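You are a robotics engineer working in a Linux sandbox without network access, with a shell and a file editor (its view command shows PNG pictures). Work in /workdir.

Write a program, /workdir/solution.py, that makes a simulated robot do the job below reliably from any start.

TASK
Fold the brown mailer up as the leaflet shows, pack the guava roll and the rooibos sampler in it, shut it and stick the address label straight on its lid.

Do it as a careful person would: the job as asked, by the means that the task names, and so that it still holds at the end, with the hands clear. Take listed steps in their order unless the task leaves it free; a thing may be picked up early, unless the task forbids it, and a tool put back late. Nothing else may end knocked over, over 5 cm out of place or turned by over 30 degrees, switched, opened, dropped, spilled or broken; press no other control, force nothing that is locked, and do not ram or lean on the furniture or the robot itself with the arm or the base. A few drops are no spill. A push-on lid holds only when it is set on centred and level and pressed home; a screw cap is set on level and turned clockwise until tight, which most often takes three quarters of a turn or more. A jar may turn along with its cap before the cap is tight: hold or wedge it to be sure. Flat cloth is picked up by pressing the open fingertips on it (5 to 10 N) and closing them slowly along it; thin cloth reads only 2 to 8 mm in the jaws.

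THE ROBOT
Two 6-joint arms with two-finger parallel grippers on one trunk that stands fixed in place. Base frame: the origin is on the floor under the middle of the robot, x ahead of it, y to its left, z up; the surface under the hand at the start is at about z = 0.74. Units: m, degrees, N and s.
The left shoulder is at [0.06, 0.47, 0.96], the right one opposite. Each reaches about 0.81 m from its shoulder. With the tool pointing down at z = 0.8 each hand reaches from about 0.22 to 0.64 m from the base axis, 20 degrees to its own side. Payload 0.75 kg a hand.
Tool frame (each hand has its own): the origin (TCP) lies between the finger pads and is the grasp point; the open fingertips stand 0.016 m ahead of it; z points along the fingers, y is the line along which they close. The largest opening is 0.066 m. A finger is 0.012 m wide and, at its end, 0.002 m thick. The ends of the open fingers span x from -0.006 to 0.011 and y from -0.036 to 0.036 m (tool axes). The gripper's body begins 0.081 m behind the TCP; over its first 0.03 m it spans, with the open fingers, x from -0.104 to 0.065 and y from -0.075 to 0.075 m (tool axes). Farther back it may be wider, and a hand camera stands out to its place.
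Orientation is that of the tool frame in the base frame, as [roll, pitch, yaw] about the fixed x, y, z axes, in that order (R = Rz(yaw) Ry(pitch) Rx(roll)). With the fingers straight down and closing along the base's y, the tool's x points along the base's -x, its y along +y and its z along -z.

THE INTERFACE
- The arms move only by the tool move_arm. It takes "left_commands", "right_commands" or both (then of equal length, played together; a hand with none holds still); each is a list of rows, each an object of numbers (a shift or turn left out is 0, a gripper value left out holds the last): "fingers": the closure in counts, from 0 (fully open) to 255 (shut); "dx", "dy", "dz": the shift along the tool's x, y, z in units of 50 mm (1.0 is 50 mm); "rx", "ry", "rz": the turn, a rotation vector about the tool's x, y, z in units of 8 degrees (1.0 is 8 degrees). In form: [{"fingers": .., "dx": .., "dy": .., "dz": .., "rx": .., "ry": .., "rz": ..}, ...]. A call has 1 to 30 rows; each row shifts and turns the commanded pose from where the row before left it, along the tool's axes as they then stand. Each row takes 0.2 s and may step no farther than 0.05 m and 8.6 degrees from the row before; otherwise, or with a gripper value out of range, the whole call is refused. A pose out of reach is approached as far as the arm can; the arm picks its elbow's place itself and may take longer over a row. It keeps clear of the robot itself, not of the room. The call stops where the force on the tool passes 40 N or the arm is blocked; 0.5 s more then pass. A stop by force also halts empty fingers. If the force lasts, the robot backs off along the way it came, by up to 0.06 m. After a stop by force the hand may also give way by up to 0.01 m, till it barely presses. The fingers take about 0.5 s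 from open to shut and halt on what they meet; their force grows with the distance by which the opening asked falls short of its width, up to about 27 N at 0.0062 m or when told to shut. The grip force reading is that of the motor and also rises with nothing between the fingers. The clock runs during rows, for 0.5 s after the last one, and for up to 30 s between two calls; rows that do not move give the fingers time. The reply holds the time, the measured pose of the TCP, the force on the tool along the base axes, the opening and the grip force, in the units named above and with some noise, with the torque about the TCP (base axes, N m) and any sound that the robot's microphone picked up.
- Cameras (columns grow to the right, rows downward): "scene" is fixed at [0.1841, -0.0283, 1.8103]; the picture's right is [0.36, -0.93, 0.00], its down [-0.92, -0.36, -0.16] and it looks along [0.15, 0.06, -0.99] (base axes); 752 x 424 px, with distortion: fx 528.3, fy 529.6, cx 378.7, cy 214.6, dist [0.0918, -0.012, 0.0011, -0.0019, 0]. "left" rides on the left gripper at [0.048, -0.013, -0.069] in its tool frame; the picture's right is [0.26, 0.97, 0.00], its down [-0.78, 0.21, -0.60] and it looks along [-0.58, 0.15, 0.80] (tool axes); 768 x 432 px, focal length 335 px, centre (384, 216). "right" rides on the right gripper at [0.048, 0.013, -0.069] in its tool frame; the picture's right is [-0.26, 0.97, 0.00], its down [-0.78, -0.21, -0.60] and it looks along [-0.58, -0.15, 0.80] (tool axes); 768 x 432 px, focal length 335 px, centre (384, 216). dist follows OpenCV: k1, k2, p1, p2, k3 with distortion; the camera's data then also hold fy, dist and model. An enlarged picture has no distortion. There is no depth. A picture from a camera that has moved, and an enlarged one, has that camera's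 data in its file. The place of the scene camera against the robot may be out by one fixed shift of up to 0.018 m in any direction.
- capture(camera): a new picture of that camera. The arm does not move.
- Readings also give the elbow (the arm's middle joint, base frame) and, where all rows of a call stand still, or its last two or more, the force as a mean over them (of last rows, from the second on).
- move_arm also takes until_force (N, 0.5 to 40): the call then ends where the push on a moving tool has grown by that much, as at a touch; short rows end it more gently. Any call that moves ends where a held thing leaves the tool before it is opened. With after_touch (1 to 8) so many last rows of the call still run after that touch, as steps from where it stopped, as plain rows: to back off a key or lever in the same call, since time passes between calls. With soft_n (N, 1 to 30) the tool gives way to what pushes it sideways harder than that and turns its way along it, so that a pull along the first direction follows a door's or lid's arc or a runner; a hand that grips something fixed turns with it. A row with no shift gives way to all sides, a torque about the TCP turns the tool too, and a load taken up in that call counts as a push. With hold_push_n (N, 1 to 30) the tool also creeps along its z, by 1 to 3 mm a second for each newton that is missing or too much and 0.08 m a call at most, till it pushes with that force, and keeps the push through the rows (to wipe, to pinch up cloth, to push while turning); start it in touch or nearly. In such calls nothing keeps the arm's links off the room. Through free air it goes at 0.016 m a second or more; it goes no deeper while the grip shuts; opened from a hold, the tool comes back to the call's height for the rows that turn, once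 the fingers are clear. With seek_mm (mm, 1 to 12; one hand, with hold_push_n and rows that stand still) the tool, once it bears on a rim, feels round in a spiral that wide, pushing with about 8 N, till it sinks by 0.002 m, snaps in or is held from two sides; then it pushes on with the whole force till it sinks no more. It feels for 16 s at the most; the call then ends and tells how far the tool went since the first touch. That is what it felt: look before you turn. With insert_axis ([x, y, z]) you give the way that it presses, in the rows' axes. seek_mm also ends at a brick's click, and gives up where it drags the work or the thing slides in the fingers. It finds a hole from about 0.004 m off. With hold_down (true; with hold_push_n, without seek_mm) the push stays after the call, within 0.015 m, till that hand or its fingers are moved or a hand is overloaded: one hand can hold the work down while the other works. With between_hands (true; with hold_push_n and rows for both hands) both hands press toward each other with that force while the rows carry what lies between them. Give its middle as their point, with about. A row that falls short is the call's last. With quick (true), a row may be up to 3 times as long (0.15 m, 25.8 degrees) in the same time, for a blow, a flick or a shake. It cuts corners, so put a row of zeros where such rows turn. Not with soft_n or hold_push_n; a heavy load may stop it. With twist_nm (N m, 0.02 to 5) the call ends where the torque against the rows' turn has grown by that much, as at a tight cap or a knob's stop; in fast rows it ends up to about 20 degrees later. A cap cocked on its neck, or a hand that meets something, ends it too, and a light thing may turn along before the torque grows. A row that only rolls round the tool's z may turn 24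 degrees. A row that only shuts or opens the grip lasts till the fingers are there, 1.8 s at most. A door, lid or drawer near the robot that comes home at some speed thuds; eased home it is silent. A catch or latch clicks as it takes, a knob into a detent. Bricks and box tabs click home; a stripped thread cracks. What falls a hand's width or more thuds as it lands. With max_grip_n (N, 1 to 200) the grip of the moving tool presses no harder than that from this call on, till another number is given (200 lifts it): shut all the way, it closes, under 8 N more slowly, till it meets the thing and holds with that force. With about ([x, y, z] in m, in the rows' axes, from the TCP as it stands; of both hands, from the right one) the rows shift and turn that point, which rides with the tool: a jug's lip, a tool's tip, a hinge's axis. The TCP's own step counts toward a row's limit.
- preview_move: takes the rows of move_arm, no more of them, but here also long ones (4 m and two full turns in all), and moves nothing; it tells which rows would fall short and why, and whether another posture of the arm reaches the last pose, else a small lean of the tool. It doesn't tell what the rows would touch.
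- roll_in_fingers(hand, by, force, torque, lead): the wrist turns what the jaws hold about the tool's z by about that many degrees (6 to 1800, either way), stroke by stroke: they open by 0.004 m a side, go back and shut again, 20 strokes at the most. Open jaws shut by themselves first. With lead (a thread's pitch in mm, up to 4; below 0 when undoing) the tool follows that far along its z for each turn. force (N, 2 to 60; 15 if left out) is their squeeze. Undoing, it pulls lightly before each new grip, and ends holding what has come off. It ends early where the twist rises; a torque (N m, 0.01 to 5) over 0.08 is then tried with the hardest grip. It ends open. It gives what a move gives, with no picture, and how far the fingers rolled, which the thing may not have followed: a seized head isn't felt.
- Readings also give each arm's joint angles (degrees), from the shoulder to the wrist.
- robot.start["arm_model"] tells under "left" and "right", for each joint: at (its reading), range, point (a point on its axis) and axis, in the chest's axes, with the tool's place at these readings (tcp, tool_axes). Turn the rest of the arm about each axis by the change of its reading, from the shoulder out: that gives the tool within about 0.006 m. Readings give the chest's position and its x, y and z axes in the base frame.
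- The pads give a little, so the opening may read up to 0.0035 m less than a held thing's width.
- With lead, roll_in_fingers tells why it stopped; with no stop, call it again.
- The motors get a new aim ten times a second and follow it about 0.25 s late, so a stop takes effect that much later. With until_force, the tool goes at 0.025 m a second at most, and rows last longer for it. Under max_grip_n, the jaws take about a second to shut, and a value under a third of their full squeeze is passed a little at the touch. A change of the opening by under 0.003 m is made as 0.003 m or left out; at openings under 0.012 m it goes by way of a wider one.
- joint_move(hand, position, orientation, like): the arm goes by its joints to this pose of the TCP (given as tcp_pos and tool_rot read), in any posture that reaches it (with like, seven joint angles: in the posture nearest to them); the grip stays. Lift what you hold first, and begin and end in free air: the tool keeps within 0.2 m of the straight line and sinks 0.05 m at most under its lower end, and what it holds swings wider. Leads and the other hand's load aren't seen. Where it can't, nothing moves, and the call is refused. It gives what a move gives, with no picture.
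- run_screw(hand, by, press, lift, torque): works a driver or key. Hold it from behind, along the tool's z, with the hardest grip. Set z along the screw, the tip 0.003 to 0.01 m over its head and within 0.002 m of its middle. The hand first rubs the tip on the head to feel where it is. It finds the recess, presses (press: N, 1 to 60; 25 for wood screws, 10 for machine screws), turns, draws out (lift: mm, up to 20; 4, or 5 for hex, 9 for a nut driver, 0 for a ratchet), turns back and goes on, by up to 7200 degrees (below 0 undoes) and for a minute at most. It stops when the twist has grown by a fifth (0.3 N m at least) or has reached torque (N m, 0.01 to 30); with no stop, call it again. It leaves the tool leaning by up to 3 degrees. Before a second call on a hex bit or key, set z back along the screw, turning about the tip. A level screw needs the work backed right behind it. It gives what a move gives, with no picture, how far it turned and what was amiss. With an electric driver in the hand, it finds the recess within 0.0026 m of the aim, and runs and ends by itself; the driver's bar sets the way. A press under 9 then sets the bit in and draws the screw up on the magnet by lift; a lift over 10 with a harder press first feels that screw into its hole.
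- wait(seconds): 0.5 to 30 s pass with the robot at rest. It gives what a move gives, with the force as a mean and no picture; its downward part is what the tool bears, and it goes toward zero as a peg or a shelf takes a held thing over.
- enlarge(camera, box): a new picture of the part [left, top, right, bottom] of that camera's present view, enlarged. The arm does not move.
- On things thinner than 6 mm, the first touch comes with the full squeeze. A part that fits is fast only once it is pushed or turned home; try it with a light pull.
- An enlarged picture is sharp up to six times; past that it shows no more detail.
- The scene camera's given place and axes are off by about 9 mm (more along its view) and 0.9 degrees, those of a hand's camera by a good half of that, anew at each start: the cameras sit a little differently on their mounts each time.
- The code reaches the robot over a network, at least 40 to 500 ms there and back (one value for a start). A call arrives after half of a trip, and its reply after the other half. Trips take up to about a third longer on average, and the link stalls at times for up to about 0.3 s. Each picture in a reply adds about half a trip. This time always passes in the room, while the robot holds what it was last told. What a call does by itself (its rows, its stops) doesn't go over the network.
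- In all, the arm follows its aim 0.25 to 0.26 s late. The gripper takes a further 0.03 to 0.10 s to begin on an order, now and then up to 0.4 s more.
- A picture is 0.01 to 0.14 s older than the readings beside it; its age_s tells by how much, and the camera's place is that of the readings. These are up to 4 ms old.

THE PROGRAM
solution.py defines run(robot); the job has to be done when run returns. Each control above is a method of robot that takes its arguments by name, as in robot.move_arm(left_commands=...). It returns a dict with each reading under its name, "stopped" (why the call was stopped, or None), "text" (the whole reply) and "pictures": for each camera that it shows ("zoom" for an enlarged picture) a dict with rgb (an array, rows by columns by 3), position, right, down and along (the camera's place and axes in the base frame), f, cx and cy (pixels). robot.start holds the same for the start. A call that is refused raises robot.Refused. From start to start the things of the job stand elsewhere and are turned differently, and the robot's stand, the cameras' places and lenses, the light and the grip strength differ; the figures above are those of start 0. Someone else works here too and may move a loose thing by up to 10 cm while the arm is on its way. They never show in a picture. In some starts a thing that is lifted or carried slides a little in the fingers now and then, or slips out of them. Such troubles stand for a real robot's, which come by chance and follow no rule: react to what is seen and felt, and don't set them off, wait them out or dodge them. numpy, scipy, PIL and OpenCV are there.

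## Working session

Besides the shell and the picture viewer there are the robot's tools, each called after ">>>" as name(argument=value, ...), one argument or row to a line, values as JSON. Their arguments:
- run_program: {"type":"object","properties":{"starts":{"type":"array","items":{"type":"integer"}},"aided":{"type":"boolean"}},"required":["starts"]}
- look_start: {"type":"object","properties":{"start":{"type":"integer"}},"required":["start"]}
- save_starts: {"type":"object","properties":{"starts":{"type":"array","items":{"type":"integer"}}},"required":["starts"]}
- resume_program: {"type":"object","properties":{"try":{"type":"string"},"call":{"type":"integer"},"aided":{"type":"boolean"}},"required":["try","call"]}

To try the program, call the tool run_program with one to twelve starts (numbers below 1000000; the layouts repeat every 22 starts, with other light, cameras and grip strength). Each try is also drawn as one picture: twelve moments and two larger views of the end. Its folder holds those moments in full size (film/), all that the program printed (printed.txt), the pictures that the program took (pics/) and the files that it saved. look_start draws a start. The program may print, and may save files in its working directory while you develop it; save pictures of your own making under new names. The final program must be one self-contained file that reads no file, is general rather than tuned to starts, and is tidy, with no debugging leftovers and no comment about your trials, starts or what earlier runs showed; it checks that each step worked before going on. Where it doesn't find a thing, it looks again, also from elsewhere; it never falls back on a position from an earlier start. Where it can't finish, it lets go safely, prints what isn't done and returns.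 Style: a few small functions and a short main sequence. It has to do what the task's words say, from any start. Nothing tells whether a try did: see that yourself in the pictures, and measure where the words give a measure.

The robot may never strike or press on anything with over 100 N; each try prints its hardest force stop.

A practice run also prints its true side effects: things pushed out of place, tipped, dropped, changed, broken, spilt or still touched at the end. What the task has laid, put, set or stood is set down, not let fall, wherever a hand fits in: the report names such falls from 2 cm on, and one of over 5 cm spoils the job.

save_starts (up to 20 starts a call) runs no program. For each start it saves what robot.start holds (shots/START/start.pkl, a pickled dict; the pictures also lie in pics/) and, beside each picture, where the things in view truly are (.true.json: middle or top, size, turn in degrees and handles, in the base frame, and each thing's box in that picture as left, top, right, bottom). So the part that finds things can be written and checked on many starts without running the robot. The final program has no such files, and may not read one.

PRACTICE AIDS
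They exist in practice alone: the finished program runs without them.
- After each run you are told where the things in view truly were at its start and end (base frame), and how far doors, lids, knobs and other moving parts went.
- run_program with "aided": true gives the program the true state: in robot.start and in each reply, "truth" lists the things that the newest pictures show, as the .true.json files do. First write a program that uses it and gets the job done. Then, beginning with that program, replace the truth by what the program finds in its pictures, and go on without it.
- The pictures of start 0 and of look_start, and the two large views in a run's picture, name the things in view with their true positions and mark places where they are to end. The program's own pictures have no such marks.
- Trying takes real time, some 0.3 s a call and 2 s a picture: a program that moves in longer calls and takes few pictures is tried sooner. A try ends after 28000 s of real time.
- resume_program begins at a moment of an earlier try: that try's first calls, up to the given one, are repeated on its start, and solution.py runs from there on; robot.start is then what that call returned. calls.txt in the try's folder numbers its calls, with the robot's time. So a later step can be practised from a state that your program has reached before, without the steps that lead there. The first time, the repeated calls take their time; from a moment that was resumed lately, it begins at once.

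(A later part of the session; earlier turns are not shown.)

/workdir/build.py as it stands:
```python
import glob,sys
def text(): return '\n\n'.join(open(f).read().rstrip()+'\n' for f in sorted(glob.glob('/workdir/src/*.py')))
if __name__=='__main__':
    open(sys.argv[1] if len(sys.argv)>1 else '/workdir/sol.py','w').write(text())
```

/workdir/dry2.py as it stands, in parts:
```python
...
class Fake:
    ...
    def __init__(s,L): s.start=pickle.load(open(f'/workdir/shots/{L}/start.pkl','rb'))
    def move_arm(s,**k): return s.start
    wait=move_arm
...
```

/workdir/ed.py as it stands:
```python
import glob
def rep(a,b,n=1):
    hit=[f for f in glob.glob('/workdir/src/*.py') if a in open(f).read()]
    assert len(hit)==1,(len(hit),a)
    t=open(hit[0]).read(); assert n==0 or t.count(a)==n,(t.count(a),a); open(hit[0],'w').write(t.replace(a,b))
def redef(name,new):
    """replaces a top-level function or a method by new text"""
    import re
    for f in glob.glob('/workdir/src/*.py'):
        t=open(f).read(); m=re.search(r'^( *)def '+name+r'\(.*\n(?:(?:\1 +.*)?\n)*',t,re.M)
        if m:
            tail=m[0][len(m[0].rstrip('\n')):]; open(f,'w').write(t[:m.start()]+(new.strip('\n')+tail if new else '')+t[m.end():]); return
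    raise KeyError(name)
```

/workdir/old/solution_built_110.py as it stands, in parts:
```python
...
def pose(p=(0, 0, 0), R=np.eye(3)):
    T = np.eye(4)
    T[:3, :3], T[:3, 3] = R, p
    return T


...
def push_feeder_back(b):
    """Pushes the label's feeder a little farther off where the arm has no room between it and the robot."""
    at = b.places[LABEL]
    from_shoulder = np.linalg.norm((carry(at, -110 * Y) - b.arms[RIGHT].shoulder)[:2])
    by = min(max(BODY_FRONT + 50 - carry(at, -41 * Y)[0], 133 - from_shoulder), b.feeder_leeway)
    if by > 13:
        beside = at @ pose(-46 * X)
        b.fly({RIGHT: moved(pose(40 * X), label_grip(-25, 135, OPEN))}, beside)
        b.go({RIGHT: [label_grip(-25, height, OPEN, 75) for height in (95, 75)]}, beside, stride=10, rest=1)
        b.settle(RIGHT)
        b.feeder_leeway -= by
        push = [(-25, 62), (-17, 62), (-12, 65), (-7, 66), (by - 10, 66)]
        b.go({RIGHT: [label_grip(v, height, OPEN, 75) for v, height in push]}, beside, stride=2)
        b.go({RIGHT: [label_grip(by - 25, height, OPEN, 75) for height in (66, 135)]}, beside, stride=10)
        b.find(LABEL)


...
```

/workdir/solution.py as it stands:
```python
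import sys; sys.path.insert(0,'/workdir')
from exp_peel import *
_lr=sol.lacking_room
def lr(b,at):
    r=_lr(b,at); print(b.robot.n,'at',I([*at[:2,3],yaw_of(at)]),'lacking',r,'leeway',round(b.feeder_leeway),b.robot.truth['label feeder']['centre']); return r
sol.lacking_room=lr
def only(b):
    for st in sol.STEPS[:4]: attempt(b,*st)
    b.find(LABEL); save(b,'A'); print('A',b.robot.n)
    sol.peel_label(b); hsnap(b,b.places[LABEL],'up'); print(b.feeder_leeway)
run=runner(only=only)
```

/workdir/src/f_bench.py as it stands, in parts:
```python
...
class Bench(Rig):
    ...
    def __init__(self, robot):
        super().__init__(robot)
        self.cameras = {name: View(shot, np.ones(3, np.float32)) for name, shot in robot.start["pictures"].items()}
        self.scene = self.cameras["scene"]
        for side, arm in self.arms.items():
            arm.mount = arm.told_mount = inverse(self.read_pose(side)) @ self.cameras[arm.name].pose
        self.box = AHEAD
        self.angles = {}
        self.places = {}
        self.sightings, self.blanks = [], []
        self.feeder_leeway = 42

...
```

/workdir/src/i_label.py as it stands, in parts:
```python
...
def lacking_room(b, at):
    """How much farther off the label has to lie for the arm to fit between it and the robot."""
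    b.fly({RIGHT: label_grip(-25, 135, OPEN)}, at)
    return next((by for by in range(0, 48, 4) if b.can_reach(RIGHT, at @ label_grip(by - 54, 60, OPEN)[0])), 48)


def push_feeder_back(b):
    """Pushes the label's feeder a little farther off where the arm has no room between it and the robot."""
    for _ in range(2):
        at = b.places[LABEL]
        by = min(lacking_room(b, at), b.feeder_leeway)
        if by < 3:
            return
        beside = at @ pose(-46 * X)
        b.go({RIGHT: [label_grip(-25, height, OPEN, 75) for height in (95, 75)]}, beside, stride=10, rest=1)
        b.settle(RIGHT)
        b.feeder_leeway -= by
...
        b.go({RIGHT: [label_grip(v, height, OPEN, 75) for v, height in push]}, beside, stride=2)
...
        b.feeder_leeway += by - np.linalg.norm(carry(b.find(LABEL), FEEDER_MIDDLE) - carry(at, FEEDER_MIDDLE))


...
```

>>> run_program(
  starts=[375,353,331,309,287,265],
  aided=true,
)

```text
start 375: the program ran to its end; ended at 294 s after 145 calls; force stops 0; side effects: parcel label is still touched; picture: runs/117_start375/film.png
truly, at the start (base frame, m): brown mailer middle [0.311, -0.003, 0.741], turned -95.0 degrees; guava roll middle [0.492, 0.204, 0.748], turned -67.0 degrees; brown mailer inside top [0.315, -0.003, 0.743], turned -95.0 degrees; rooibos sampler middle [0.326, 0.305, 0.749], turned -117.0 degrees; address label middle [0.241, -0.46, 0.815], turned -96.0 degrees; brown mailer left inner wall middle [0.326, 0.184, 0.741], turned to 0.0 degrees (shut 90.0, open 0.0); brown mailer left wall top middle [0.323, 0.152, 0.741], turned to 0.0 degrees (shut 90.0, open 0.0); brown mailer left back ear middle [0.404, 0.105, 0.741], turned to 0.0 degrees (shut 90.0, open 0.0); brown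 mailer left outer wall middle [0.321, 0.119, 0.741], turned to -0.0 degrees (shut 90.0, open 0.0); brown mailer left lid wing middle [0.49, 0.086, 0.741], turned to 0.0 degrees (shut 90.0, open 0.0); brown mailer right outer wall middle [0.301, -0.126, 0.741], turned to -0.0 degrees (shut 90.0, open 0.0); brown mailer right wall top middle [0.298, -0.159, 0.741], turned to 0.0 degrees (shut 90.0, open 0.0); brown mailer right back ear middle [0.386, -0.124, 0.741], turned to 0.0 degrees (shut 90.0, open 0.0); brown mailer right inner wall middle [0.296, -0.191, 0.741], turned to 0.0 degrees (shut 90.0, open 0.0); brown mailer left front ear middle [0.235, 0.118, 0.741], turned to -0.0 degrees (shut 90.0, open 0.0); brown mailer right front ear middle [0.217, -0.111, 0.741], turned to -0.0 degrees (shut 90.0, open 0.0)
truly, at the end (base frame, m): brown mailer middle [0.319, -0.019, 0.742], turned -91.0 degrees; guava roll middle [0.508, 0.27, 0.748], turned -66.0 degrees; brown mailer inside top [0.323, -0.019, 0.743], turned -91.0 degrees; rooibos sampler middle [0.326, 0.305, 0.749], turned -117.0 degrees; address label middle [0.288, -0.465, 0.884], turned -107.0 degrees; label feeder middle [0.32, -0.472, 0.777], turned -107.0 degrees; blue plug middle [0.325, 0.46, 0.746], turned 168.0 degrees; brown mailer right inner wall middle [0.316, -0.207, 0.742], turned to -0.0 degrees (shut 90.0, open 0.0); white plug middle [0.388, 0.418, 0.746], turned 168.0 degrees; red plug middle [0.392, 0.612, 0.746], turned 168.0 degrees; brown mailer right wall top middle [0.317, -0.175, 0.742], turned to -0.0 degrees (shut 90.0, open 0.0); brown mailer right outer wall middle [0.317, -0.142, 0.742], turned to 0.0 degrees (shut 90.0, open 0.0); brown mailer right front ear middle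 [0.233, -0.133, 0.742], turned to 0.0 degrees (shut 90.0, open 0.0); brown mailer right back ear middle [0.402, -0.134, 0.742], turned to 0.0 degrees (shut 90.0, open 0.0); mailer leaflet middle [0.658, -0.386, 0.873], turned -105.0 degrees; brown mailer right lid wing middle [0.489, -0.124, 0.742], turned to 0.0 degrees (shut 90.0, open 0.0)
truly, parts that move: brown mailer left inner wall turns from 90 (shut) to 0 (open) degrees: 0 at the start, 0 to 0 on the way, -0 at the end; brown mailer left wall top turns from 90 (shut) to 0 (open) degrees: 0 at the start, 0 to 0 on the way, -0 at the end; brown mailer left back ear turns from 90 (shut) to 0 (open) degrees: 0 at the start, 0 to 0 on the way, 0 at the end; brown mailer left outer wall turns from 90 (shut) to 0 (open) degrees: -0 at the start, -0 to -0 on the way, 0 at the end; brown mailer left lid wing turns from 90 (shut) to 0 (open) degrees: 0 at the start, 0 to 0 on the way, 0 at the end; brown mailer right outer wall turns from 90 (shut) to 0 (open) degrees: -0 at the start, -0 to -0 on the way, 0 at the end; brown mailer right wall top turns from 90 (shut) to 0 (open) degrees: 0 at the start, 0 to 0 on the way, -0 at the end; brown mailer right back ear turns from 90 (shut) to 0 (open) degrees: 0 at the start, 0 to 0 on the way, 0 at the end
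43 Trying to find the other things and make room: the guava roll has been moved
A 110
123 at (241,-458,-97) lacking 48 leeway 42 [0.283, -0.464, 0.777]
132 at (281,-459,-106) lacking 0 leeway 3 [0.32, -0.473, 0.777]
145 up tip [  1.8   5.  161.2] 0 label (3,11,144,-1,74,184) F [ 0.9  1.5 -9.9]
2.834895195986121

start 353: the program ran to its end; ended at 350 s after 144 calls; force stops 0; side effects: parcel label is still touched; picture: runs/117_start353/film.png
truly, at the start (base frame, m): brown mailer middle [0.311, -0.003, 0.741], turned -95.0 degrees; guava roll middle [0.492, 0.204, 0.748], turned -67.0 degrees; brown mailer inside top [0.315, -0.004, 0.743], turned -95.0 degrees; rooibos sampler middle [0.326, 0.305, 0.749], turned -117.0 degrees; address label middle [0.241, -0.46, 0.815], turned -96.0 degrees; brown mailer right inner wall middle [0.296, -0.191, 0.741], turned to 0.0 degrees (shut 90.0, open 0.0); brown mailer right back ear middle [0.386, -0.125, 0.741], turned to 0.0 degrees (shut 90.0, open 0.0); brown mailer right wall top middle [0.298, -0.159, 0.741], turned to 0.0 degrees (shut 90.0, open 0.0); brown mailer right outer wall middle [0.301, -0.126, 0.741], turned to -0.0 degrees (shut 90.0, open 0.0); brown mailer right lid wing middle [0.473, -0.12, 0.741], turned to 0.0 degrees (shut 90.0, open 0.0); brown mailer right front ear middle [0.217, -0.111, 0.741], turned to -0.0 degrees (shut 90.0, open 0.0); brown mailer back wall middle [0.397, -0.01, 0.741], turned to -0.0 degrees (shut 90.0, open 0.0); brown mailer lid middle [0.481, -0.017, 0.741], turned to -0.0 degrees (shut 90.0, open 0.0); brown mailer left front ear middle [0.236, 0.118, 0.741], turned to -0.0 degrees (shut 90.0, open 0.0); brown mailer left outer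 wall middle [0.321, 0.119, 0.741], turned to -0.0 degrees (shut 90.0, open 0.0); brown mailer left wall top middle [0.323, 0.152, 0.741], turned to 0.0 degrees (shut 90.0, open 0.0)
truly, at the end (base frame, m): brown mailer middle [0.317, -0.022, 0.742], turned -92.0 degrees; guava roll middle [0.545, 0.244, 0.748], turned -66.0 degrees; brown mailer inside top [0.321, -0.023, 0.743], turned -92.0 degrees; rooibos sampler middle [0.326, 0.305, 0.749], turned -117.0 degrees; address label middle [0.295, -0.466, 0.884], turned -108.0 degrees; label feeder middle [0.326, -0.476, 0.777], turned -109.0 degrees; blue plug middle [0.326, 0.46, 0.746], turned 168.0 degrees; brown mailer right inner wall middle [0.311, -0.211, 0.742], turned to -0.0 degrees (shut 90.0, open 0.0); white plug middle [0.388, 0.418, 0.746], turned 168.0 degrees; red plug middle [0.392, 0.612, 0.746], turned 168.0 degrees; brown mailer right wall top middle [0.312, -0.178, 0.742], turned to -0.0 degrees (shut 90.0, open 0.0); brown mailer right outer wall middle [0.313, -0.145, 0.742], turned to 0.0 degrees (shut 90.0, open 0.0); brown mailer right front ear middle [0.229, -0.135, 0.742], turned to 0.0 degrees (shut 90.0, open 0.0); brown mailer right back ear middle [0.398, -0.14, 0.741], turned to -0.0 degrees (shut 90.0, open 0.0); mailer leaflet middle [0.658, -0.386, 0.873], turned -105.0 degrees; brown mailer right lid wing middle [0.485, -0.131, 0.742], turned to 0.0 degrees (shut 90.0, open 0.0)
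truly, parts that move: brown mailer right inner wall turns from 90 (shut) to 0 (open) degrees: 0 at the start, 0 to 0 on the way, -0 at the end; brown mailer right back ear turns from 90 (shut) to 0 (open) degrees: 0 at the start, -0.1 to 0 on the way, -0 at the end; brown mailer right wall top turns from 90 (shut) to 0 (open) degrees: 0 at the start, 0 to 0 on the way, -0 at the end; brown mailer right outer wall turns from 90 (shut) to 0 (open) degrees: -0 at the start, -0 to -0 on the way, 0 at the end; brown mailer right lid wing turns from 90 (shut) to 0 (open) degrees: 0 at the start, 0 to 0 on the way, 0 at the end; brown mailer right front ear turns from 90 (shut) to 0 (open) degrees: -0 at the start, -0 to -0 on the way, 0 at the end; brown mailer back wall turns from 90 (shut) to 0 (open) degrees: -0 at the start, -0 to -0 on the way, -0 at the end; brown mailer lid turns from 90 (shut) to 0 (open) degrees: -0 at the start, -0 to -0 on the way, 0 at the end
A 109
122 at (241,-458,-97) lacking 44 leeway 42 [0.283, -0.464, 0.777]
131 at (285,-462,-109) lacking 0 leeway -2 [0.326, -0.476, 0.777]
144 up tip [  0.5   4.3 159. ] 0 label (3,9,144,0,74,183) F [ 1.7  0.1 -8.9]
-1.8271398814650013

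start 331: the program ran to its end; ended at 295 s after 143 calls; force stops 0; side effects: parcel label is still touched; picture: runs/117_start331/film.png
truly, at the start (base frame, m): brown mailer middle [0.311, -0.003, 0.741], turned -95.0 degrees; guava roll middle [0.492, 0.204, 0.748], turned -67.0 degrees; brown mailer inside top [0.315, -0.004, 0.743], turned -95.0 degrees; rooibos sampler middle [0.326, 0.305, 0.749], turned -117.0 degrees; address label middle [0.241, -0.46, 0.815], turned -96.0 degrees; brown mailer left wall top middle [0.323, 0.152, 0.741], turned to 0.0 degrees (shut 90.0, open 0.0); brown mailer left outer wall middle [0.321, 0.119, 0.741], turned to -0.0 degrees (shut 90.0, open 0.0); brown mailer left inner wall middle [0.326, 0.184, 0.741], turned to 0.0 degrees (shut 90.0, open 0.0); brown mailer left front ear middle [0.236, 0.118, 0.741], turned to -0.0 degrees (shut 90.0, open 0.0); brown mailer right back ear middle [0.386, -0.125, 0.741], turned to 0.0 degrees (shut 90.0, open 0.0); brown mailer left back ear middle [0.404, 0.104, 0.741], turned to 0.0 degrees (shut 90.0, open 0.0); brown mailer right inner wall middle [0.296, -0.191, 0.741], turned to 0.0 degrees (shut 90.0, open 0.0); brown mailer right wall top middle [0.298, -0.159, 0.741], turned to 0.0 degrees (shut 90.0, open 0.0); brown mailer right outer wall middle [0.301, -0.126, 0.741], turned to -0.0 degrees (shut 90.0, open 0.0); brown mailer right lid wing middle [0.473, -0.12, 0.741], turned to 0.0 degrees (shut 90.0, open 0.0); brown mailer front wall middle [0.225, 0.004, 0.741], turned to 0.0 degrees (shut 90.0, open 0.0)
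truly, at the end (base frame, m): brown mailer middle [0.32, -0.041, 0.742], turned -91.0 degrees; guava roll middle [0.542, 0.245, 0.748], turned -66.0 degrees; brown mailer inside top [0.324, -0.041, 0.743], turned -91.0 degrees; rooibos sampler middle [0.326, 0.305, 0.749], turned -117.0 degrees; address label middle [0.298, -0.463, 0.885], turned -104.0 degrees; label feeder middle [0.326, -0.468, 0.777], turned -113.0 degrees; brown mailer right inner wall middle [0.316, -0.229, 0.742], turned to -0.0 degrees (shut 90.0, open 0.0); blue plug middle [0.326, 0.46, 0.746], turned 168.0 degrees; brown mailer right wall top middle [0.317, -0.197, 0.742], turned to -0.0 degrees (shut 90.0, open 0.0); white plug middle [0.388, 0.418, 0.746], turned 168.0 degrees; red plug middle [0.392, 0.612, 0.746], turned 168.0 degrees; brown mailer right outer wall middle [0.317, -0.164, 0.742], turned to 0.0 degrees (shut 90.0, open 0.0); brown mailer right front ear middle [0.233, -0.154, 0.742], turned to 0.0 degrees (shut 90.0, open 0.0); brown mailer right back ear middle [0.402, -0.157, 0.742], turned to 0.0 degrees (shut 90.0, open 0.0); mailer leaflet middle [0.658, -0.386, 0.873], turned -105.0 degrees; brown mailer right lid wing middle [0.489, -0.148, 0.742], turned to 0.0 degrees (shut 90.0, open 0.0)
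truly, parts that move: brown mailer left wall top turns from 90 (shut) to 0 (open) degrees: 0 at the start, 0 to 0 on the way, -0 at the end; brown mailer left outer wall turns from 90 (shut) to 0 (open) degrees: -0 at the start, -0 to -0 on the way, 0 at the end; brown mailer left inner wall turns from 90 (shut) to 0 (open) degrees: 0 at the start, 0 to 0 on the way, -0 at the end; brown mailer left front ear turns from 90 (shut) to 0 (open) degrees: -0 at the start, -0 to -0 on the way, 0 at the end; brown mailer right back ear turns from 90 (shut) to 0 (open) degrees: 0 at the start, 0 to 0 on the way, 0 at the end; brown mailer left back ear turns from 90 (shut) to 0 (open) degrees: 0 at the start, 0 to 0 on the way, 0 at the end; brown mailer right inner wall turns from 90 (shut) to 0 (open) degrees: 0 at the start, 0 to 0 on the way, -0 at the end; brown mailer right wall top turns from 90 (shut) to 0 (open) degrees: 0 at the start, 0 to 0 on the way, -0 at the end
A 108
121 at (242,-458,-97) lacking 44 leeway 42 [0.283, -0.464, 0.777]
130 at (287,-458,-104) lacking 0 leeway -2 [0.326, -0.468, 0.777]
143 up tip [  0.2   5.6 160.2] 0 label (3,11,145,-0,74,185) F [ 1.   1.6 -8.9]
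-2.291361116123433

start 309: the program ran to its end; ended at 336 s after 145 calls; force stops 0; side effects: parcel label is still touched; picture: runs/117_start309/film.png
truly, at the start (base frame, m): brown mailer middle [0.311, -0.003, 0.741], turned -95.0 degrees; guava roll middle [0.492, 0.204, 0.748], turned -67.0 degrees; brown mailer inside top [0.315, -0.004, 0.743], turned -95.0 degrees; rooibos sampler middle [0.326, 0.305, 0.749], turned -117.0 degrees; brown mailer left wall top middle [0.323, 0.152, 0.741], turned to 0.0 degrees (shut 90.0, open 0.0); brown mailer left outer wall middle [0.321, 0.119, 0.741], turned to -0.0 degrees (shut 90.0, open 0.0); brown mailer left inner wall middle [0.326, 0.184, 0.741], turned to 0.0 degrees (shut 90.0, open 0.0); brown mailer left back ear middle [0.404, 0.104, 0.741], turned to 0.0 degrees (shut 90.0, open 0.0); brown mailer right outer wall middle [0.301, -0.126, 0.741], turned to -0.0 degrees (shut 90.0, open 0.0); brown mailer left front ear middle [0.236, 0.118, 0.741], turned to -0.0 degrees (shut 90.0, open 0.0); brown mailer right back ear middle [0.386, -0.125, 0.741], turned to 0.0 degrees (shut 90.0, open 0.0); brown mailer right wall top middle [0.298, -0.159, 0.741], turned to 0.0 degrees (shut 90.0, open 0.0); brown mailer right inner wall middle [0.296, -0.191, 0.741], turned to 0.0 degrees (shut 90.0, open 0.0); brown mailer right front ear middle [0.217, -0.111, 0.741], turned to -0.0 degrees (shut 90.0, open 0.0); brown mailer back wall middle [0.397, -0.01, 0.741], turned to -0.0 degrees (shut 90.0, open 0.0); brown mailer right lid wing middle [0.473, -0.12, 0.741], turned to 0.0 degrees (shut 90.0, open 0.0)
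truly, at the end (base frame, m): brown mailer middle [0.319, -0.029, 0.742], turned -90.0 degrees; guava roll middle [0.543, 0.244, 0.748], turned -66.0 degrees; brown mailer inside top [0.323, -0.029, 0.743], turned -90.0 degrees; rooibos sampler middle [0.326, 0.305, 0.749], turned -117.0 degrees; address label middle [0.296, -0.465, 0.881], turned -110.0 degrees; label feeder middle [0.326, -0.474, 0.777], turned -110.0 degrees; blue plug middle [0.326, 0.46, 0.746], turned 168.0 degrees; brown mailer right inner wall middle [0.319, -0.217, 0.742], turned to -0.0 degrees (shut 90.0, open 0.0); white plug middle [0.388, 0.418, 0.746], turned 168.0 degrees; brown mailer right wall top middle [0.319, -0.185, 0.742], turned to -0.0 degrees (shut 90.0, open 0.0); red plug middle [0.392, 0.612, 0.746], turned 168.0 degrees; brown mailer right outer wall middle [0.319, -0.152, 0.742], turned to 0.0 degrees (shut 90.0, open 0.0); brown mailer right front ear middle [0.234, -0.144, 0.742], turned to 0.0 degrees (shut 90.0, open 0.0); brown mailer right back ear middle [0.404, -0.144, 0.742], turned to 0.0 degrees (shut 90.0, open 0.0); mailer leaflet middle [0.658, -0.386, 0.873], turned -105.0 degrees; brown mailer right lid wing middle [0.49, -0.133, 0.742], turned to 0.0 degrees (shut 90.0, open 0.0)
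truly, parts that move: brown mailer left wall top turns from 90 (shut) to 0 (open) degrees: 0 at the start, 0 to 0 on the way, -0 at the end; brown mailer left outer wall turns from 90 (shut) to 0 (open) degrees: -0 at the start, -0 to -0 on the way, 0 at the end; brown mailer left inner wall turns from 90 (shut) to 0 (open) degrees: 0 at the start, 0 to 0 on the way, -0 at the end; brown mailer left back ear turns from 90 (shut) to 0 (open) degrees: 0 at the start, 0 to 0 on the way, 0 at the end; brown mailer right outer wall turns from 90 (shut) to 0 (open) degrees: -0 at the start, -0 to -0 on the way, 0 at the end; brown mailer left front ear turns from 90 (shut) to 0 (open) degrees: -0 at the start, -0 to -0 on the way, 0 at the end; brown mailer right back ear turns from 90 (shut) to 0 (open) degrees: 0 at the start, 0 to 0 on the way, 0 at the end; brown mailer right wall top turns from 90 (shut) to 0 (open) degrees: 0 at the start, 0 to 0 on the way, -0 at the end
A 110
123 at (241,-459,-97) lacking 44 leeway 42 [0.283, -0.464, 0.777]
132 at (288,-459,-109) lacking 0 leeway -4 [0.327, -0.474, 0.777]
145 up tip [ -0.1   3.4 159.2] 0 label (3,10,141,-1,74,181) F [ 0.4  0.1 -7.9]
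-3.507473866669102

start 287: the program ran to its end; ended at 335 s after 143 calls; force stops 0; side effects: parcel label is still touched; picture: runs/117_start287/film.png
truly, at the start (base frame, m): brown mailer middle [0.311, -0.003, 0.741], turned -95.0 degrees; guava roll middle [0.492, 0.204, 0.748], turned -67.0 degrees; brown mailer inside top [0.315, -0.004, 0.743], turned -95.0 degrees; rooibos sampler middle [0.326, 0.305, 0.749], turned -117.0 degrees; address label middle [0.241, -0.46, 0.815], turned -96.0 degrees; brown mailer left inner wall middle [0.326, 0.184, 0.741], turned to 0.0 degrees (shut 90.0, open 0.0); brown mailer left back ear middle [0.404, 0.104, 0.741], turned to 0.0 degrees (shut 90.0, open 0.0); brown mailer left wall top middle [0.323, 0.152, 0.741], turned to 0.0 degrees (shut 90.0, open 0.0); brown mailer left outer wall middle [0.321, 0.119, 0.741], turned to -0.0 degrees (shut 90.0, open 0.0); brown mailer left lid wing middle [0.49, 0.086, 0.741], turned to 0.0 degrees (shut 90.0, open 0.0); brown mailer right wall top middle [0.298, -0.159, 0.741], turned to 0.0 degrees (shut 90.0, open 0.0); brown mailer right outer wall middle [0.301, -0.126, 0.741], turned to -0.0 degrees (shut 90.0, open 0.0); brown mailer right inner wall middle [0.296, -0.191, 0.741], turned to 0.0 degrees (shut 90.0, open 0.0); brown mailer right back ear middle [0.386, -0.125, 0.741], turned to 0.0 degrees (shut 90.0, open 0.0); brown mailer right front ear middle [0.217, -0.111, 0.741], turned to -0.0 degrees (shut 90.0, open 0.0); white plug middle [0.388, 0.418, 0.746], turned 168.0 degrees
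truly, at the end (base frame, m): brown mailer middle [0.318, -0.035, 0.742], turned -90.0 degrees; guava roll middle [0.545, 0.242, 0.748], turned -66.0 degrees; brown mailer inside top [0.322, -0.035, 0.743], turned -90.0 degrees; rooibos sampler middle [0.326, 0.305, 0.749], turned -117.0 degrees; address label middle [0.29, -0.464, 0.883], turned -108.0 degrees; label feeder middle [0.32, -0.472, 0.777], turned -109.0 degrees; blue plug middle [0.326, 0.46, 0.746], turned 168.0 degrees; brown mailer right inner wall middle [0.318, -0.223, 0.742], turned to -0.0 degrees (shut 90.0, open 0.0); white plug middle [0.388, 0.418, 0.746], turned 168.0 degrees; brown mailer right wall top middle [0.318, -0.19, 0.742], turned to 0.0 degrees (shut 90.0, open 0.0); brown mailer right outer wall middle [0.318, -0.158, 0.742], turned to 0.0 degrees (shut 90.0, open 0.0); brown mailer right front ear middle [0.233, -0.149, 0.742], turned to 0.0 degrees (shut 90.0, open 0.0); brown mailer right back ear middle [0.402, -0.149, 0.742], turned to 0.0 degrees (shut 90.0, open 0.0); mailer leaflet middle [0.658, -0.386, 0.873], turned -105.0 degrees; brown mailer right lid wing middle [0.489, -0.138, 0.742], turned to 0.0 degrees (shut 90.0, open 0.0); brown mailer left inner wall middle [0.318, 0.154, 0.742], turned to -0.0 degrees (shut 90.0, open 0.0)
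truly, parts that move: brown mailer left inner wall turns from 90 (shut) to 0 (open) degrees: 0 at the start, 0 to 0 on the way, -0 at the end; brown mailer left back ear turns from 90 (shut) to 0 (open) degrees: 0 at the start, 0 to 0 on the way, 0 at the end; brown mailer left wall top turns from 90 (shut) to 0 (open) degrees: 0 at the start, 0 to 0 on the way, -0 at the end; brown mailer left outer wall turns from 90 (shut) to 0 (open) degrees: -0 at the start, -0 to -0 on the way, 0 at the end; brown mailer left lid wing turns from 90 (shut) to 0 (open) degrees: 0 at the start, 0 to 0 on the way, 0 at the end; brown mailer right wall top turns from 90 (shut) to 0 (open) degrees: 0 at the start, 0 to 0 on the way, 0 at the end; brown mailer right outer wall turns from 90 (shut) to 0 (open) degrees: -0 at the start, -0 to -0 on the way, 0 at the end; brown mailer right inner wall turns from 90 (shut) to 0 (open) degrees: 0 at the start, 0 to 0 on the way, -0 at the end
A 108
121 at (241,-457,-97) lacking 44 leeway 42 [0.283, -0.464, 0.777]
130 at (282,-458,-108) lacking 0 leeway 2 [0.321, -0.473, 0.777]
143 up tip [ -0.4   4.8 158.5] 0 label (3,13,143,-0,74,183) F [ 1.   1.2 -8.4]
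1.9437280244093245

start 265: the program ran to its end; ended at 331 s after 144 calls; force stops 0; side effects: parcel label is still touched; picture: runs/117_start265/film.png
truly, at the start (base frame, m): brown mailer middle [0.311, -0.003, 0.741], turned -95.0 degrees; guava roll middle [0.492, 0.204, 0.748], turned -67.0 degrees; brown mailer inside top [0.315, -0.003, 0.743], turned -95.0 degrees; rooibos sampler middle [0.326, 0.305, 0.749], turned -117.0 degrees; address label middle [0.241, -0.46, 0.815], turned -96.0 degrees; brown mailer left outer wall middle [0.321, 0.119, 0.741], turned to -0.0 degrees (shut 90.0, open 0.0); brown mailer left wall top middle [0.323, 0.152, 0.741], turned to 0.0 degrees (shut 90.0, open 0.0); brown mailer left inner wall middle [0.326, 0.184, 0.741], turned to 0.0 degrees (shut 90.0, open 0.0); brown mailer right wall top middle [0.298, -0.159, 0.741], turned to 0.0 degrees (shut 90.0, open 0.0); brown mailer right outer wall middle [0.301, -0.126, 0.741], turned to -0.0 degrees (shut 90.0, open 0.0); brown mailer left back ear middle [0.404, 0.105, 0.741], turned to 0.0 degrees (shut 90.0, open 0.0); brown mailer right inner wall middle [0.296, -0.191, 0.741], turned to 0.0 degrees (shut 90.0, open 0.0); brown mailer left front ear middle [0.235, 0.118, 0.741], turned to -0.0 degrees (shut 90.0, open 0.0); brown mailer right back ear middle [0.386, -0.124, 0.741], turned to 0.0 degrees (shut 90.0, open 0.0); brown mailer right front ear middle [0.217, -0.111, 0.741], turned to -0.0 degrees (shut 90.0, open 0.0); brown mailer back wall middle [0.397, -0.01, 0.741], turned to -0.0 degrees (shut 90.0, open 0.0)
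truly, at the end (base frame, m): brown mailer middle [0.32, -0.027, 0.742], turned -90.0 degrees; guava roll middle [0.544, 0.245, 0.748], turned -66.0 degrees; brown mailer inside top [0.324, -0.027, 0.743], turned -90.0 degrees; rooibos sampler middle [0.326, 0.305, 0.749], turned -117.0 degrees; address label middle [0.297, -0.465, 0.878], turned -108.0 degrees; label feeder middle [0.325, -0.473, 0.777], turned -110.0 degrees; blue plug middle [0.325, 0.46, 0.746], turned 168.0 degrees; brown mailer right inner wall middle [0.319, -0.215, 0.742], turned to -0.0 degrees (shut 90.0, open 0.0); white plug middle [0.388, 0.418, 0.746], turned 168.0 degrees; red plug middle [0.392, 0.612, 0.746], turned 168.0 degrees; brown mailer right wall top middle [0.319, -0.182, 0.742], turned to -0.0 degrees (shut 90.0, open 0.0); brown mailer right outer wall middle [0.319, -0.15, 0.742], turned to 0.0 degrees (shut 90.0, open 0.0); brown mailer right front ear middle [0.235, -0.141, 0.742], turned to 0.0 degrees (shut 90.0, open 0.0); brown mailer right back ear middle [0.404, -0.142, 0.742], turned to 0.0 degrees (shut 90.0, open 0.0); mailer leaflet middle [0.658, -0.386, 0.873], turned -105.0 degrees; brown mailer right lid wing middle [0.491, -0.131, 0.742], turned to 0.0 degrees (shut 90.0, open 0.0)
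truly, parts that move: brown mailer left outer wall turns from 90 (shut) to 0 (open) degrees: -0 at the start, -0 to -0 on the way, 0 at the end; brown mailer left wall top turns from 90 (shut) to 0 (open) degrees: 0 at the start, 0 to 0 on the way, -0 at the end; brown mailer left inner wall turns from 90 (shut) to 0 (open) degrees: 0 at the start, 0 to 0 on the way, -0 at the end; brown mailer right wall top turns from 90 (shut) to 0 (open) degrees: 0 at the start, 0 to 0 on the way, -0 at the end; brown mailer right outer wall turns from 90 (shut) to 0 (open) degrees: -0 at the start, -0 to -0 on the way, 0 at the end; brown mailer left back ear turns from 90 (shut) to 0 (open) degrees: 0 at the start, 0 to 0 on the way, 0 at the end; brown mailer right inner wall turns from 90 (shut) to 0 (open) degrees: 0 at the start, 0 to 0 on the way, -0 at the end; brown mailer left front ear turns from 90 (shut) to 0 (open) degrees: -0 at the start, -0 to -0 on the way, 0 at the end
A 109
122 at (243,-458,-96) lacking 44 leeway 42 [0.283, -0.464, 0.777]
131 at (287,-459,-107) lacking 0 leeway -2 [0.325, -0.473, 0.777]
144 up tip [  1.2   4.9 158.7] 0 label (4,13,138,-1,74,177) F [ 0.2 -0.9 -7.4]
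-2.1618724534075042
```

```bash
cd /workdir && python - <<'E'
from ed import *
rep("by = min(lacking_room(b, at), b.feeder_leeway)","by = min(lacking_room(b, at), b.feeder_leeway, 35)")
rep("beside = at @ pose(-46 * X)","beside = at @ pose(-48 * X)")
rep("self.feeder_leeway = 42","self.feeder_leeway = 41")
E
sed -i 's/^    def move_arm(s,\*\*k): return s.start/&\n    def preview_move(s,**k): return {"text":""}/' dry2.py
OMP_NUM_THREADS=1 ST=14-14 python dry2.py 2>&1 | tail -15 | cut -c1-220; python build.py solution.py; awk 'length>120' solution.py | wc -l; diff old/solution_built_110.py solution.py; cp solution.py old/solution_built_118.py; cp -r src old/src_118
```

```text
peel_label:1706>guide:790 R.f/feeder=5@4x22 R.f/plate=-9@1x4
take_label:1719>peel_label:1704 R.f/feeder=5@4x22 R.f/plate=-14@1x5
take_label:1719>peel_label:1702 R.f/plate=-7@1x3
lay_label:1753>guide:790 R.rail/plate=10@7x22
lay_label:1755>stand_by:836 hands=13@4x22
stick_label:1766>lay_label:1752 hands=18@11x22
stick_label:1766>lay_label:1754 R.rail/plate=11@7x22
0
335a336,341
>     def can_reach(self, side, T):
>         """Tells whether the hand gets straight to this pose without the arm's meeting the robot itself."""
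>         arm = self.arms[side]
>         row = row_between(arm.command, arm.chain(arm.readings_at(T))[2])
>         return "fall short" not in self.robot.preview_move(**{arm.name + "_commands": [row]})["text"]
> 
773c779
<         self.feeder_leeway = 50
---
>         self.feeder_leeway = 41
1641,1642c1647,1649
< LABEL = Thing("address label", RIGHT, [(white_looks, block(60, 82, 75, 75.2)),
<                                        (dark_looks, placed(pose(42 * Y), block(120, 118, 0, 75)))], range(-48, 49, 6))
---
> FEEDER_MIDDLE = 42 * Y
> FEEDER = placed(pose(FEEDER_MIDDLE), block(120, 118, 0, 75))
> LABEL = Thing("address label", RIGHT, [(white_looks, block(60, 82, 75, 75.2)), (dark_looks, FEEDER)], range(-48, 49, 6))
1665a1673,1678
> def lacking_room(b, at):
>     """How much farther off the label has to lie for the arm to fit between it and the robot."""
>     b.fly({RIGHT: label_grip(-25, 135, OPEN)}, at)
>     return next((by for by in range(0, 48, 4) if b.can_reach(RIGHT, at @ label_grip(by - 54, 60, OPEN)[0])), 48)
> 
> 
1668,1673c1681,1686
<     at = b.places[LABEL]
<     from_shoulder = np.linalg.norm((carry(at, -110 * Y) - b.arms[RIGHT].shoulder)[:2])
<     by = min(max(BODY_FRONT + 50 - carry(at, -41 * Y)[0], 133 - from_shoulder), b.feeder_leeway)
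<     if by > 13:
<         beside = at @ pose(-46 * X)
<         b.fly({RIGHT: moved(pose(40 * X), label_grip(-25, 135, OPEN))}, beside)
---
>     for _ in range(2):
>         at = b.places[LABEL]
>         by = min(lacking_room(b, at), b.feeder_leeway, 35)
>         if by < 3:
>             return
>         beside = at @ pose(-48 * X)
1677c1690
<         push = [(-25, 62), (-17, 62), (-12, 65), (-7, 66), (by - 10, 66)]
---
>         push = [(-25, 62), (-17, 62), (-12, 65), (-7, 66), (by + 8, 66)]
1679,1680c1692,1693
<         b.go({RIGHT: [label_grip(by - 25, height, OPEN, 75) for height in (66, 135)]}, beside, stride=10)
<         b.find(LABEL)
---
>         b.go({RIGHT: [label_grip(by - 12, height, OPEN, 75) for height in (66, 135)]}, beside, stride=10)
>         b.feeder_leeway += by - np.linalg.norm(carry(b.find(LABEL), FEEDER_MIDDLE) - carry(at, FEEDER_MIDDLE))
```

>>> run_program(
  starts=[397,387,383,380,386,379,391,395,398,381,377,378],
)

```text
start 397: the program ran to its end; ended at 1135 s after 599 calls; force stops 0; side effects: none; picture: runs/118_start397/film.png
truly, at the start (base frame, m): brown mailer middle [0.311, -0.003, 0.741], turned -95.0 degrees; guava roll middle [0.492, 0.204, 0.748], turned -67.0 degrees; brown mailer inside top [0.315, -0.004, 0.743], turned -95.0 degrees; rooibos sampler middle [0.326, 0.305, 0.749], turned -117.0 degrees; address label middle [0.241, -0.46, 0.815], turned -96.0 degrees; brown mailer right outer wall middle [0.301, -0.126, 0.741], turned to -0.0 degrees (shut 90.0, open 0.0); brown mailer right wall top middle [0.298, -0.159, 0.741], turned to 0.0 degrees (shut 90.0, open 0.0); brown mailer right inner wall middle [0.296, -0.191, 0.741], turned to 0.0 degrees (shut 90.0, open 0.0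); brown mailer right back ear middle [0.386, -0.125, 0.741], turned to 0.0 degrees (shut 90.0, open 0.0); brown mailer right front ear middle [0.217, -0.111, 0.741], turned to -0.0 degrees (shut 90.0, open 0.0); brown mailer back wall middle [0.397, -0.01, 0.741], turned to -0.0 degrees (shut 90.0, open 0.0); brown mailer right lid wing middle [0.473, -0.12, 0.741], turned to 0.0 degrees (shut 90.0, open 0.0); brown mailer front wall middle [0.225, 0.004, 0.741], turned to 0.0 degrees (shut 90.0, open 0.0); brown mailer left front ear middle [0.236, 0.118, 0.741], turned to -0.0 degrees (shut 90.0, open 0.0); brown mailer left outer wall middle [0.321, 0.119, 0.741], turned to -0.0 degrees (shut 90.0, open 0.0); brown mailer left wall top middle [0.323, 0.152, 0.741], turned to 0.0 degrees (shut 90.0, open 0.0)
truly, at the end (base frame, m): brown mailer middle [0.411, 0.024, 0.741], turned -92.0 degrees; address label middle [0.41, 0.025, 0.801], turned -92.0 degrees; brown mailer left wall top middle [0.414, 0.114, 0.801], turned to 87.9 degrees (shut 90.0, open 0.0); brown mailer right wall top middle [0.407, -0.067, 0.8], turned to 90.9 degrees (shut 90.0, open 0.0); brown mailer left outer wall middle [0.415, 0.117, 0.771], turned to 89.5 degrees (shut 90.0, open 0.0); brown mailer right outer wall middle [0.407, -0.07, 0.771], turned to 89.5 degrees (shut 90.0, open 0.0); brown mailer left front ear middle [0.383, 0.115, 0.77], turned to 89.5 degrees (shut 90.0, open 0.0); white plug middle [0.388, 0.418, 0.746], turned 168.0 degrees; brown mailer right front ear middle [0.375, -0.065, 0.77], turned to 89.5 degrees (shut 90.0, open 0.0); brown mailer left inner wall middle [0.414, 0.11, 0.772], turned to 91.4 degrees (shut 90.0, open 0.0); brown mailer right inner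 wall middle [0.407, -0.063, 0.771], turned to 88.4 degrees (shut 90.0, open 0.0); brown mailer left lid wing middle [0.414, 0.101, 0.779], turned to 103.2 degrees (shut 90.0, open 0.0); brown mailer right lid wing middle [0.408, -0.053, 0.778], turned to 103.2 degrees (shut 90.0, open 0.0); blue plug middle [0.326, 0.46, 0.746], turned 168.0 degrees; brown mailer lid middle [0.411, 0.024, 0.8], turned to 90.0 degrees (shut 90.0, open 0.0); label feeder middle [0.318, -0.466, 0.777], turned -111.0 degrees
truly, parts that move: brown mailer right outer wall turns from 90 (shut) to 0 (open) degrees: -0 at the start, -1.3 to 90.4 on the way, 89.5 at the end; brown mailer right wall top turns from 90 (shut) to 0 (open) degrees: 0 at the start, -0.1 to 99.2 on the way, 90.9 at the end; brown mailer right inner wall turns from 90 (shut) to 0 (open) degrees: 0 at the start, 0 to 103.6 on the way, 88.4 at the end; brown mailer right back ear turns from 90 (shut) to 0 (open) degrees: 0 at the start, -12.3 to 156.2 on the way, 89.5 at the end; brown mailer right front ear turns from 90 (shut) to 0 (open) degrees: -0 at the start, -9.9 to 159 on the way, 89.5 at the end; brown mailer back wall turns from 90 (shut) to 0 (open) degrees: -0 at the start, -0 to 91.8 on the way, 91 at the end; brown mailer right lid wing turns from 90 (shut) to 0 (open) degrees: 0 at the start, -2.6 to 172 on the way, 103.2 at the end; brown mailer front wall turns from 90 (shut) to 0 (open) degrees: 0 at the start, 0 to 141.1 on the way, 89.4 at the end
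The mailer is folded, packed, shut and labelled.

start 387: the program ran to its end; ended at 1143 s after 622 calls; force stops 0; side effects: none; picture: runs/118_start387/film.png
truly, at the start (base frame, m): brown mailer middle [0.292, 0.007, 0.741], turned -102.0 degrees; guava roll middle [0.456, 0.234, 0.748], turned -87.0 degrees; brown mailer inside top [0.295, 0.006, 0.743], turned -102.0 degrees; rooibos sampler middle [0.33, 0.359, 0.749], turned -82.0 degrees; address label middle [0.249, -0.408, 0.815], turned -100.0 degrees; brown mailer right back ear middle [0.351, -0.123, 0.741], turned to 0.0 degrees (shut 90.0, open 0.0); brown mailer right outer wall middle [0.267, -0.114, 0.741], turned to -0.0 degrees (shut 90.0, open 0.0); brown mailer right wall top middle [0.26, -0.146, 0.741], turned to 0.0 degrees (shut 90.0, open 0.0); brown mailer right inner wall middle [0.253, -0.177, 0.741], turned to 0.0 degrees (shut 90.0, open 0.0); brown mailer right lid wing middle [0.438, -0.13, 0.741], turned to 0.0 degrees (shut 90.0, open 0.0); brown mailer back wall middle [0.376, -0.011, 0.741], turned to -0.0 degrees (shut 90.0, open 0.0); brown mailer right front ear middle [0.185, -0.089, 0.741], turned to -0.0 degrees (shut 90.0, open 0.0); brown mailer lid middle [0.458, -0.028, 0.741], turned to -0.0 degrees (shut 90.0, open 0.0); brown mailer front wall middle [0.208, 0.024, 0.741], turned to 0.0 degrees (shut 90.0, open 0.0); brown mailer left wall top middle [0.323, 0.159, 0.741], turned to 0.0 degrees (shut 90.0, open 0.0); brown mailer left outer wall middle [0.316, 0.127, 0.741], turned to -0.0 degrees (shut 90.0, open 0.0)
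truly, at the end (base frame, m): brown mailer middle [0.416, 0.02, 0.741], turned -92.0 degrees; address label middle [0.416, 0.02, 0.801], turned -92.0 degrees; brown mailer right wall top middle [0.413, -0.07, 0.801], turned to 89.1 degrees (shut 90.0, open 0.0); brown mailer left wall top middle [0.42, 0.11, 0.8], turned to 91.0 degrees (shut 90.0, open 0.0); brown mailer right outer wall middle [0.413, -0.074, 0.771], turned to 89.5 degrees (shut 90.0, open 0.0); brown mailer left outer wall middle [0.42, 0.113, 0.771], turned to 89.5 degrees (shut 90.0, open 0.0); brown mailer right front ear middle [0.381, -0.069, 0.77], turned to 89.5 degrees (shut 90.0, open 0.0); brown mailer right inner wall middle [0.413, -0.066, 0.772], turned to 90.2 degrees (shut 90.0, open 0.0); brown mailer left inner wall middle [0.42, 0.106, 0.771], turned to 88.3 degrees (shut 90.0, open 0.0); brown mailer right lid wing middle [0.414, -0.057, 0.778], turned to 103.2 degrees (shut 90.0, open 0.0); brown mailer left lid wing middle [0.42, 0.097, 0.778], turned to 103.2 degrees (shut 90.0, open 0.0); label feeder middle [0.318, -0.415, 0.777], turned -113.0 degrees; white plug middle [0.342, 0.452, 0.746], turned 175.0 degrees; brown mailer lid middle [0.417, 0.02, 0.8], turned to 90.1 degrees (shut 90.0, open 0.0); brown mailer tuck flap middle [0.363, 0.022, 0.772], turned to 89.5 degrees (shut 90.0, open 0.0); brown mailer front wall middle [0.36, 0.022, 0.771], turned to 89.4 degrees (shut 90.0, open 0.0)
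truly, parts that move: brown mailer right back ear turns from 90 (shut) to 0 (open) degrees: 0 at the start, -8.7 to 155.5 on the way, 89.5 at the end; brown mailer right outer wall turns from 90 (shut) to 0 (open) degrees: -0 at the start, -0 to 90.5 on the way, 89.5 at the end; brown mailer right wall top turns from 90 (shut) to 0 (open) degrees: 0 at the start, -0.3 to 99 on the way, 89.1 at the end; brown mailer right inner wall turns from 90 (shut) to 0 (open) degrees: 0 at the start, 0 to 108.2 on the way, 90.2 at the end; brown mailer right lid wing turns from 90 (shut) to 0 (open) degrees: 0 at the start, -1.1 to 172 on the way, 103.2 at the end; brown mailer back wall turns from 90 (shut) to 0 (open) degrees: -0 at the start, -0 to 91.9 on the way, 91 at the end; brown mailer right front ear turns from 90 (shut) to 0 (open) degrees: -0 at the start, -10.2 to 163.4 on the way, 89.5 at the end; brown mailer lid turns from 90 (shut) to 0 (open) degrees: -0 at the start, -1.6 to 91.5 on the way, 90.1 at the end
The mailer is folded, packed, shut and labelled.

start 383: the program ran to its end; ended at 1311 s after 560 calls; force stops 0; side effects: none; picture: runs/118_start383/film.png
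truly, at the start (base frame, m): brown mailer middle [0.284, 0.053, 0.741], turned -93.0 degrees; guava roll middle [0.452, 0.317, 0.748], turned 8.0 degrees; brown mailer inside top [0.288, 0.052, 0.743], turned -93.0 degrees; rooibos sampler middle [0.305, 0.369, 0.749], turned 51.0 degrees; address label middle [0.274, -0.39, 0.815], turned -89.0 degrees; brown mailer left inner wall middle [0.294, 0.24, 0.741], turned to 0.0 degrees (shut 90.0, open 0.0); brown mailer left wall top middle [0.292, 0.208, 0.741], turned to 0.0 degrees (shut 90.0, open 0.0); brown mailer right outer wall middle [0.278, -0.07, 0.741], turned to -0.0 degrees (shut 90.0, open 0.0); brown mailer left back ear middle [0.375, 0.163, 0.741], turned to 0.0 degrees (shut 90.0, open 0.0); brown mailer right wall top middle [0.276, -0.103, 0.741], turned to 0.0 degrees (shut 90.0, open 0.0); brown mailer right back ear middle [0.363, -0.067, 0.741], turned to 0.0 degrees (shut 90.0, open 0.0); brown mailer left outer wall middle [0.291, 0.175, 0.741], turned to -0.0 degrees (shut 90.0, open 0.0); brown mailer right inner wall middle [0.274, -0.135, 0.741], turned to 0.0 degrees (shut 90.0, open 0.0); brown mailer right front ear middle [0.193, -0.058, 0.741], turned to -0.0 degrees (shut 90.0, open 0.0); brown mailer left lid wing middle [0.461, 0.147, 0.741], turned to 0.0 degrees (shut 90.0, open 0.0); brown mailer back wall middle [0.37, 0.048, 0.741], turned to -0.0 degrees (shut 90.0, open 0.0)
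truly, at the end (base frame, m): address label middle [0.414, 0.015, 0.801], turned -91.0 degrees; brown mailer right wall top middle [0.413, -0.075, 0.801], turned to 90.2 degrees (shut 90.0, open 0.0); brown mailer left wall top middle [0.417, 0.106, 0.801], turned to 86.3 degrees (shut 90.0, open 0.0); brown mailer right outer wall middle [0.413, -0.078, 0.771], turned to 89.5 degrees (shut 90.0, open 0.0); brown mailer left outer wall middle [0.417, 0.109, 0.771], turned to 89.5 degrees (shut 90.0, open 0.0); label feeder middle [0.316, -0.389, 0.777], turned -89.0 degrees; brown mailer right inner wall middle [0.413, -0.071, 0.771], turned to 89.1 degrees (shut 90.0, open 0.0); brown mailer left inner wall middle [0.417, 0.102, 0.772], turned to 93.0 degrees (shut 90.0, open 0.0); brown mailer right lid wing middle [0.414, -0.062, 0.778], turned to 103.2 degrees (shut 90.0, open 0.0); brown mailer left lid wing middle [0.417, 0.092, 0.778], turned to 103.2 degrees (shut 90.0, open 0.0); brown mailer lid middle [0.416, 0.015, 0.799], turned to 90.6 degrees (shut 90.0, open 0.0); white plug middle [0.325, 0.485, 0.746], turned 179.0 degrees; brown mailer tuck flap middle [0.361, 0.017, 0.771], turned to 89.0 degrees (shut 90.0, open 0.0); brown mailer front wall middle [0.358, 0.017, 0.771], turned to 89.5 degrees (shut 90.0, open 0.0); brown mailer back wall middle [0.471, 0.014, 0.771], turned to 90.9 degrees (shut 90.0, open 0.0); blue plug middle [0.256, 0.515, 0.746], turned 179.0 degrees
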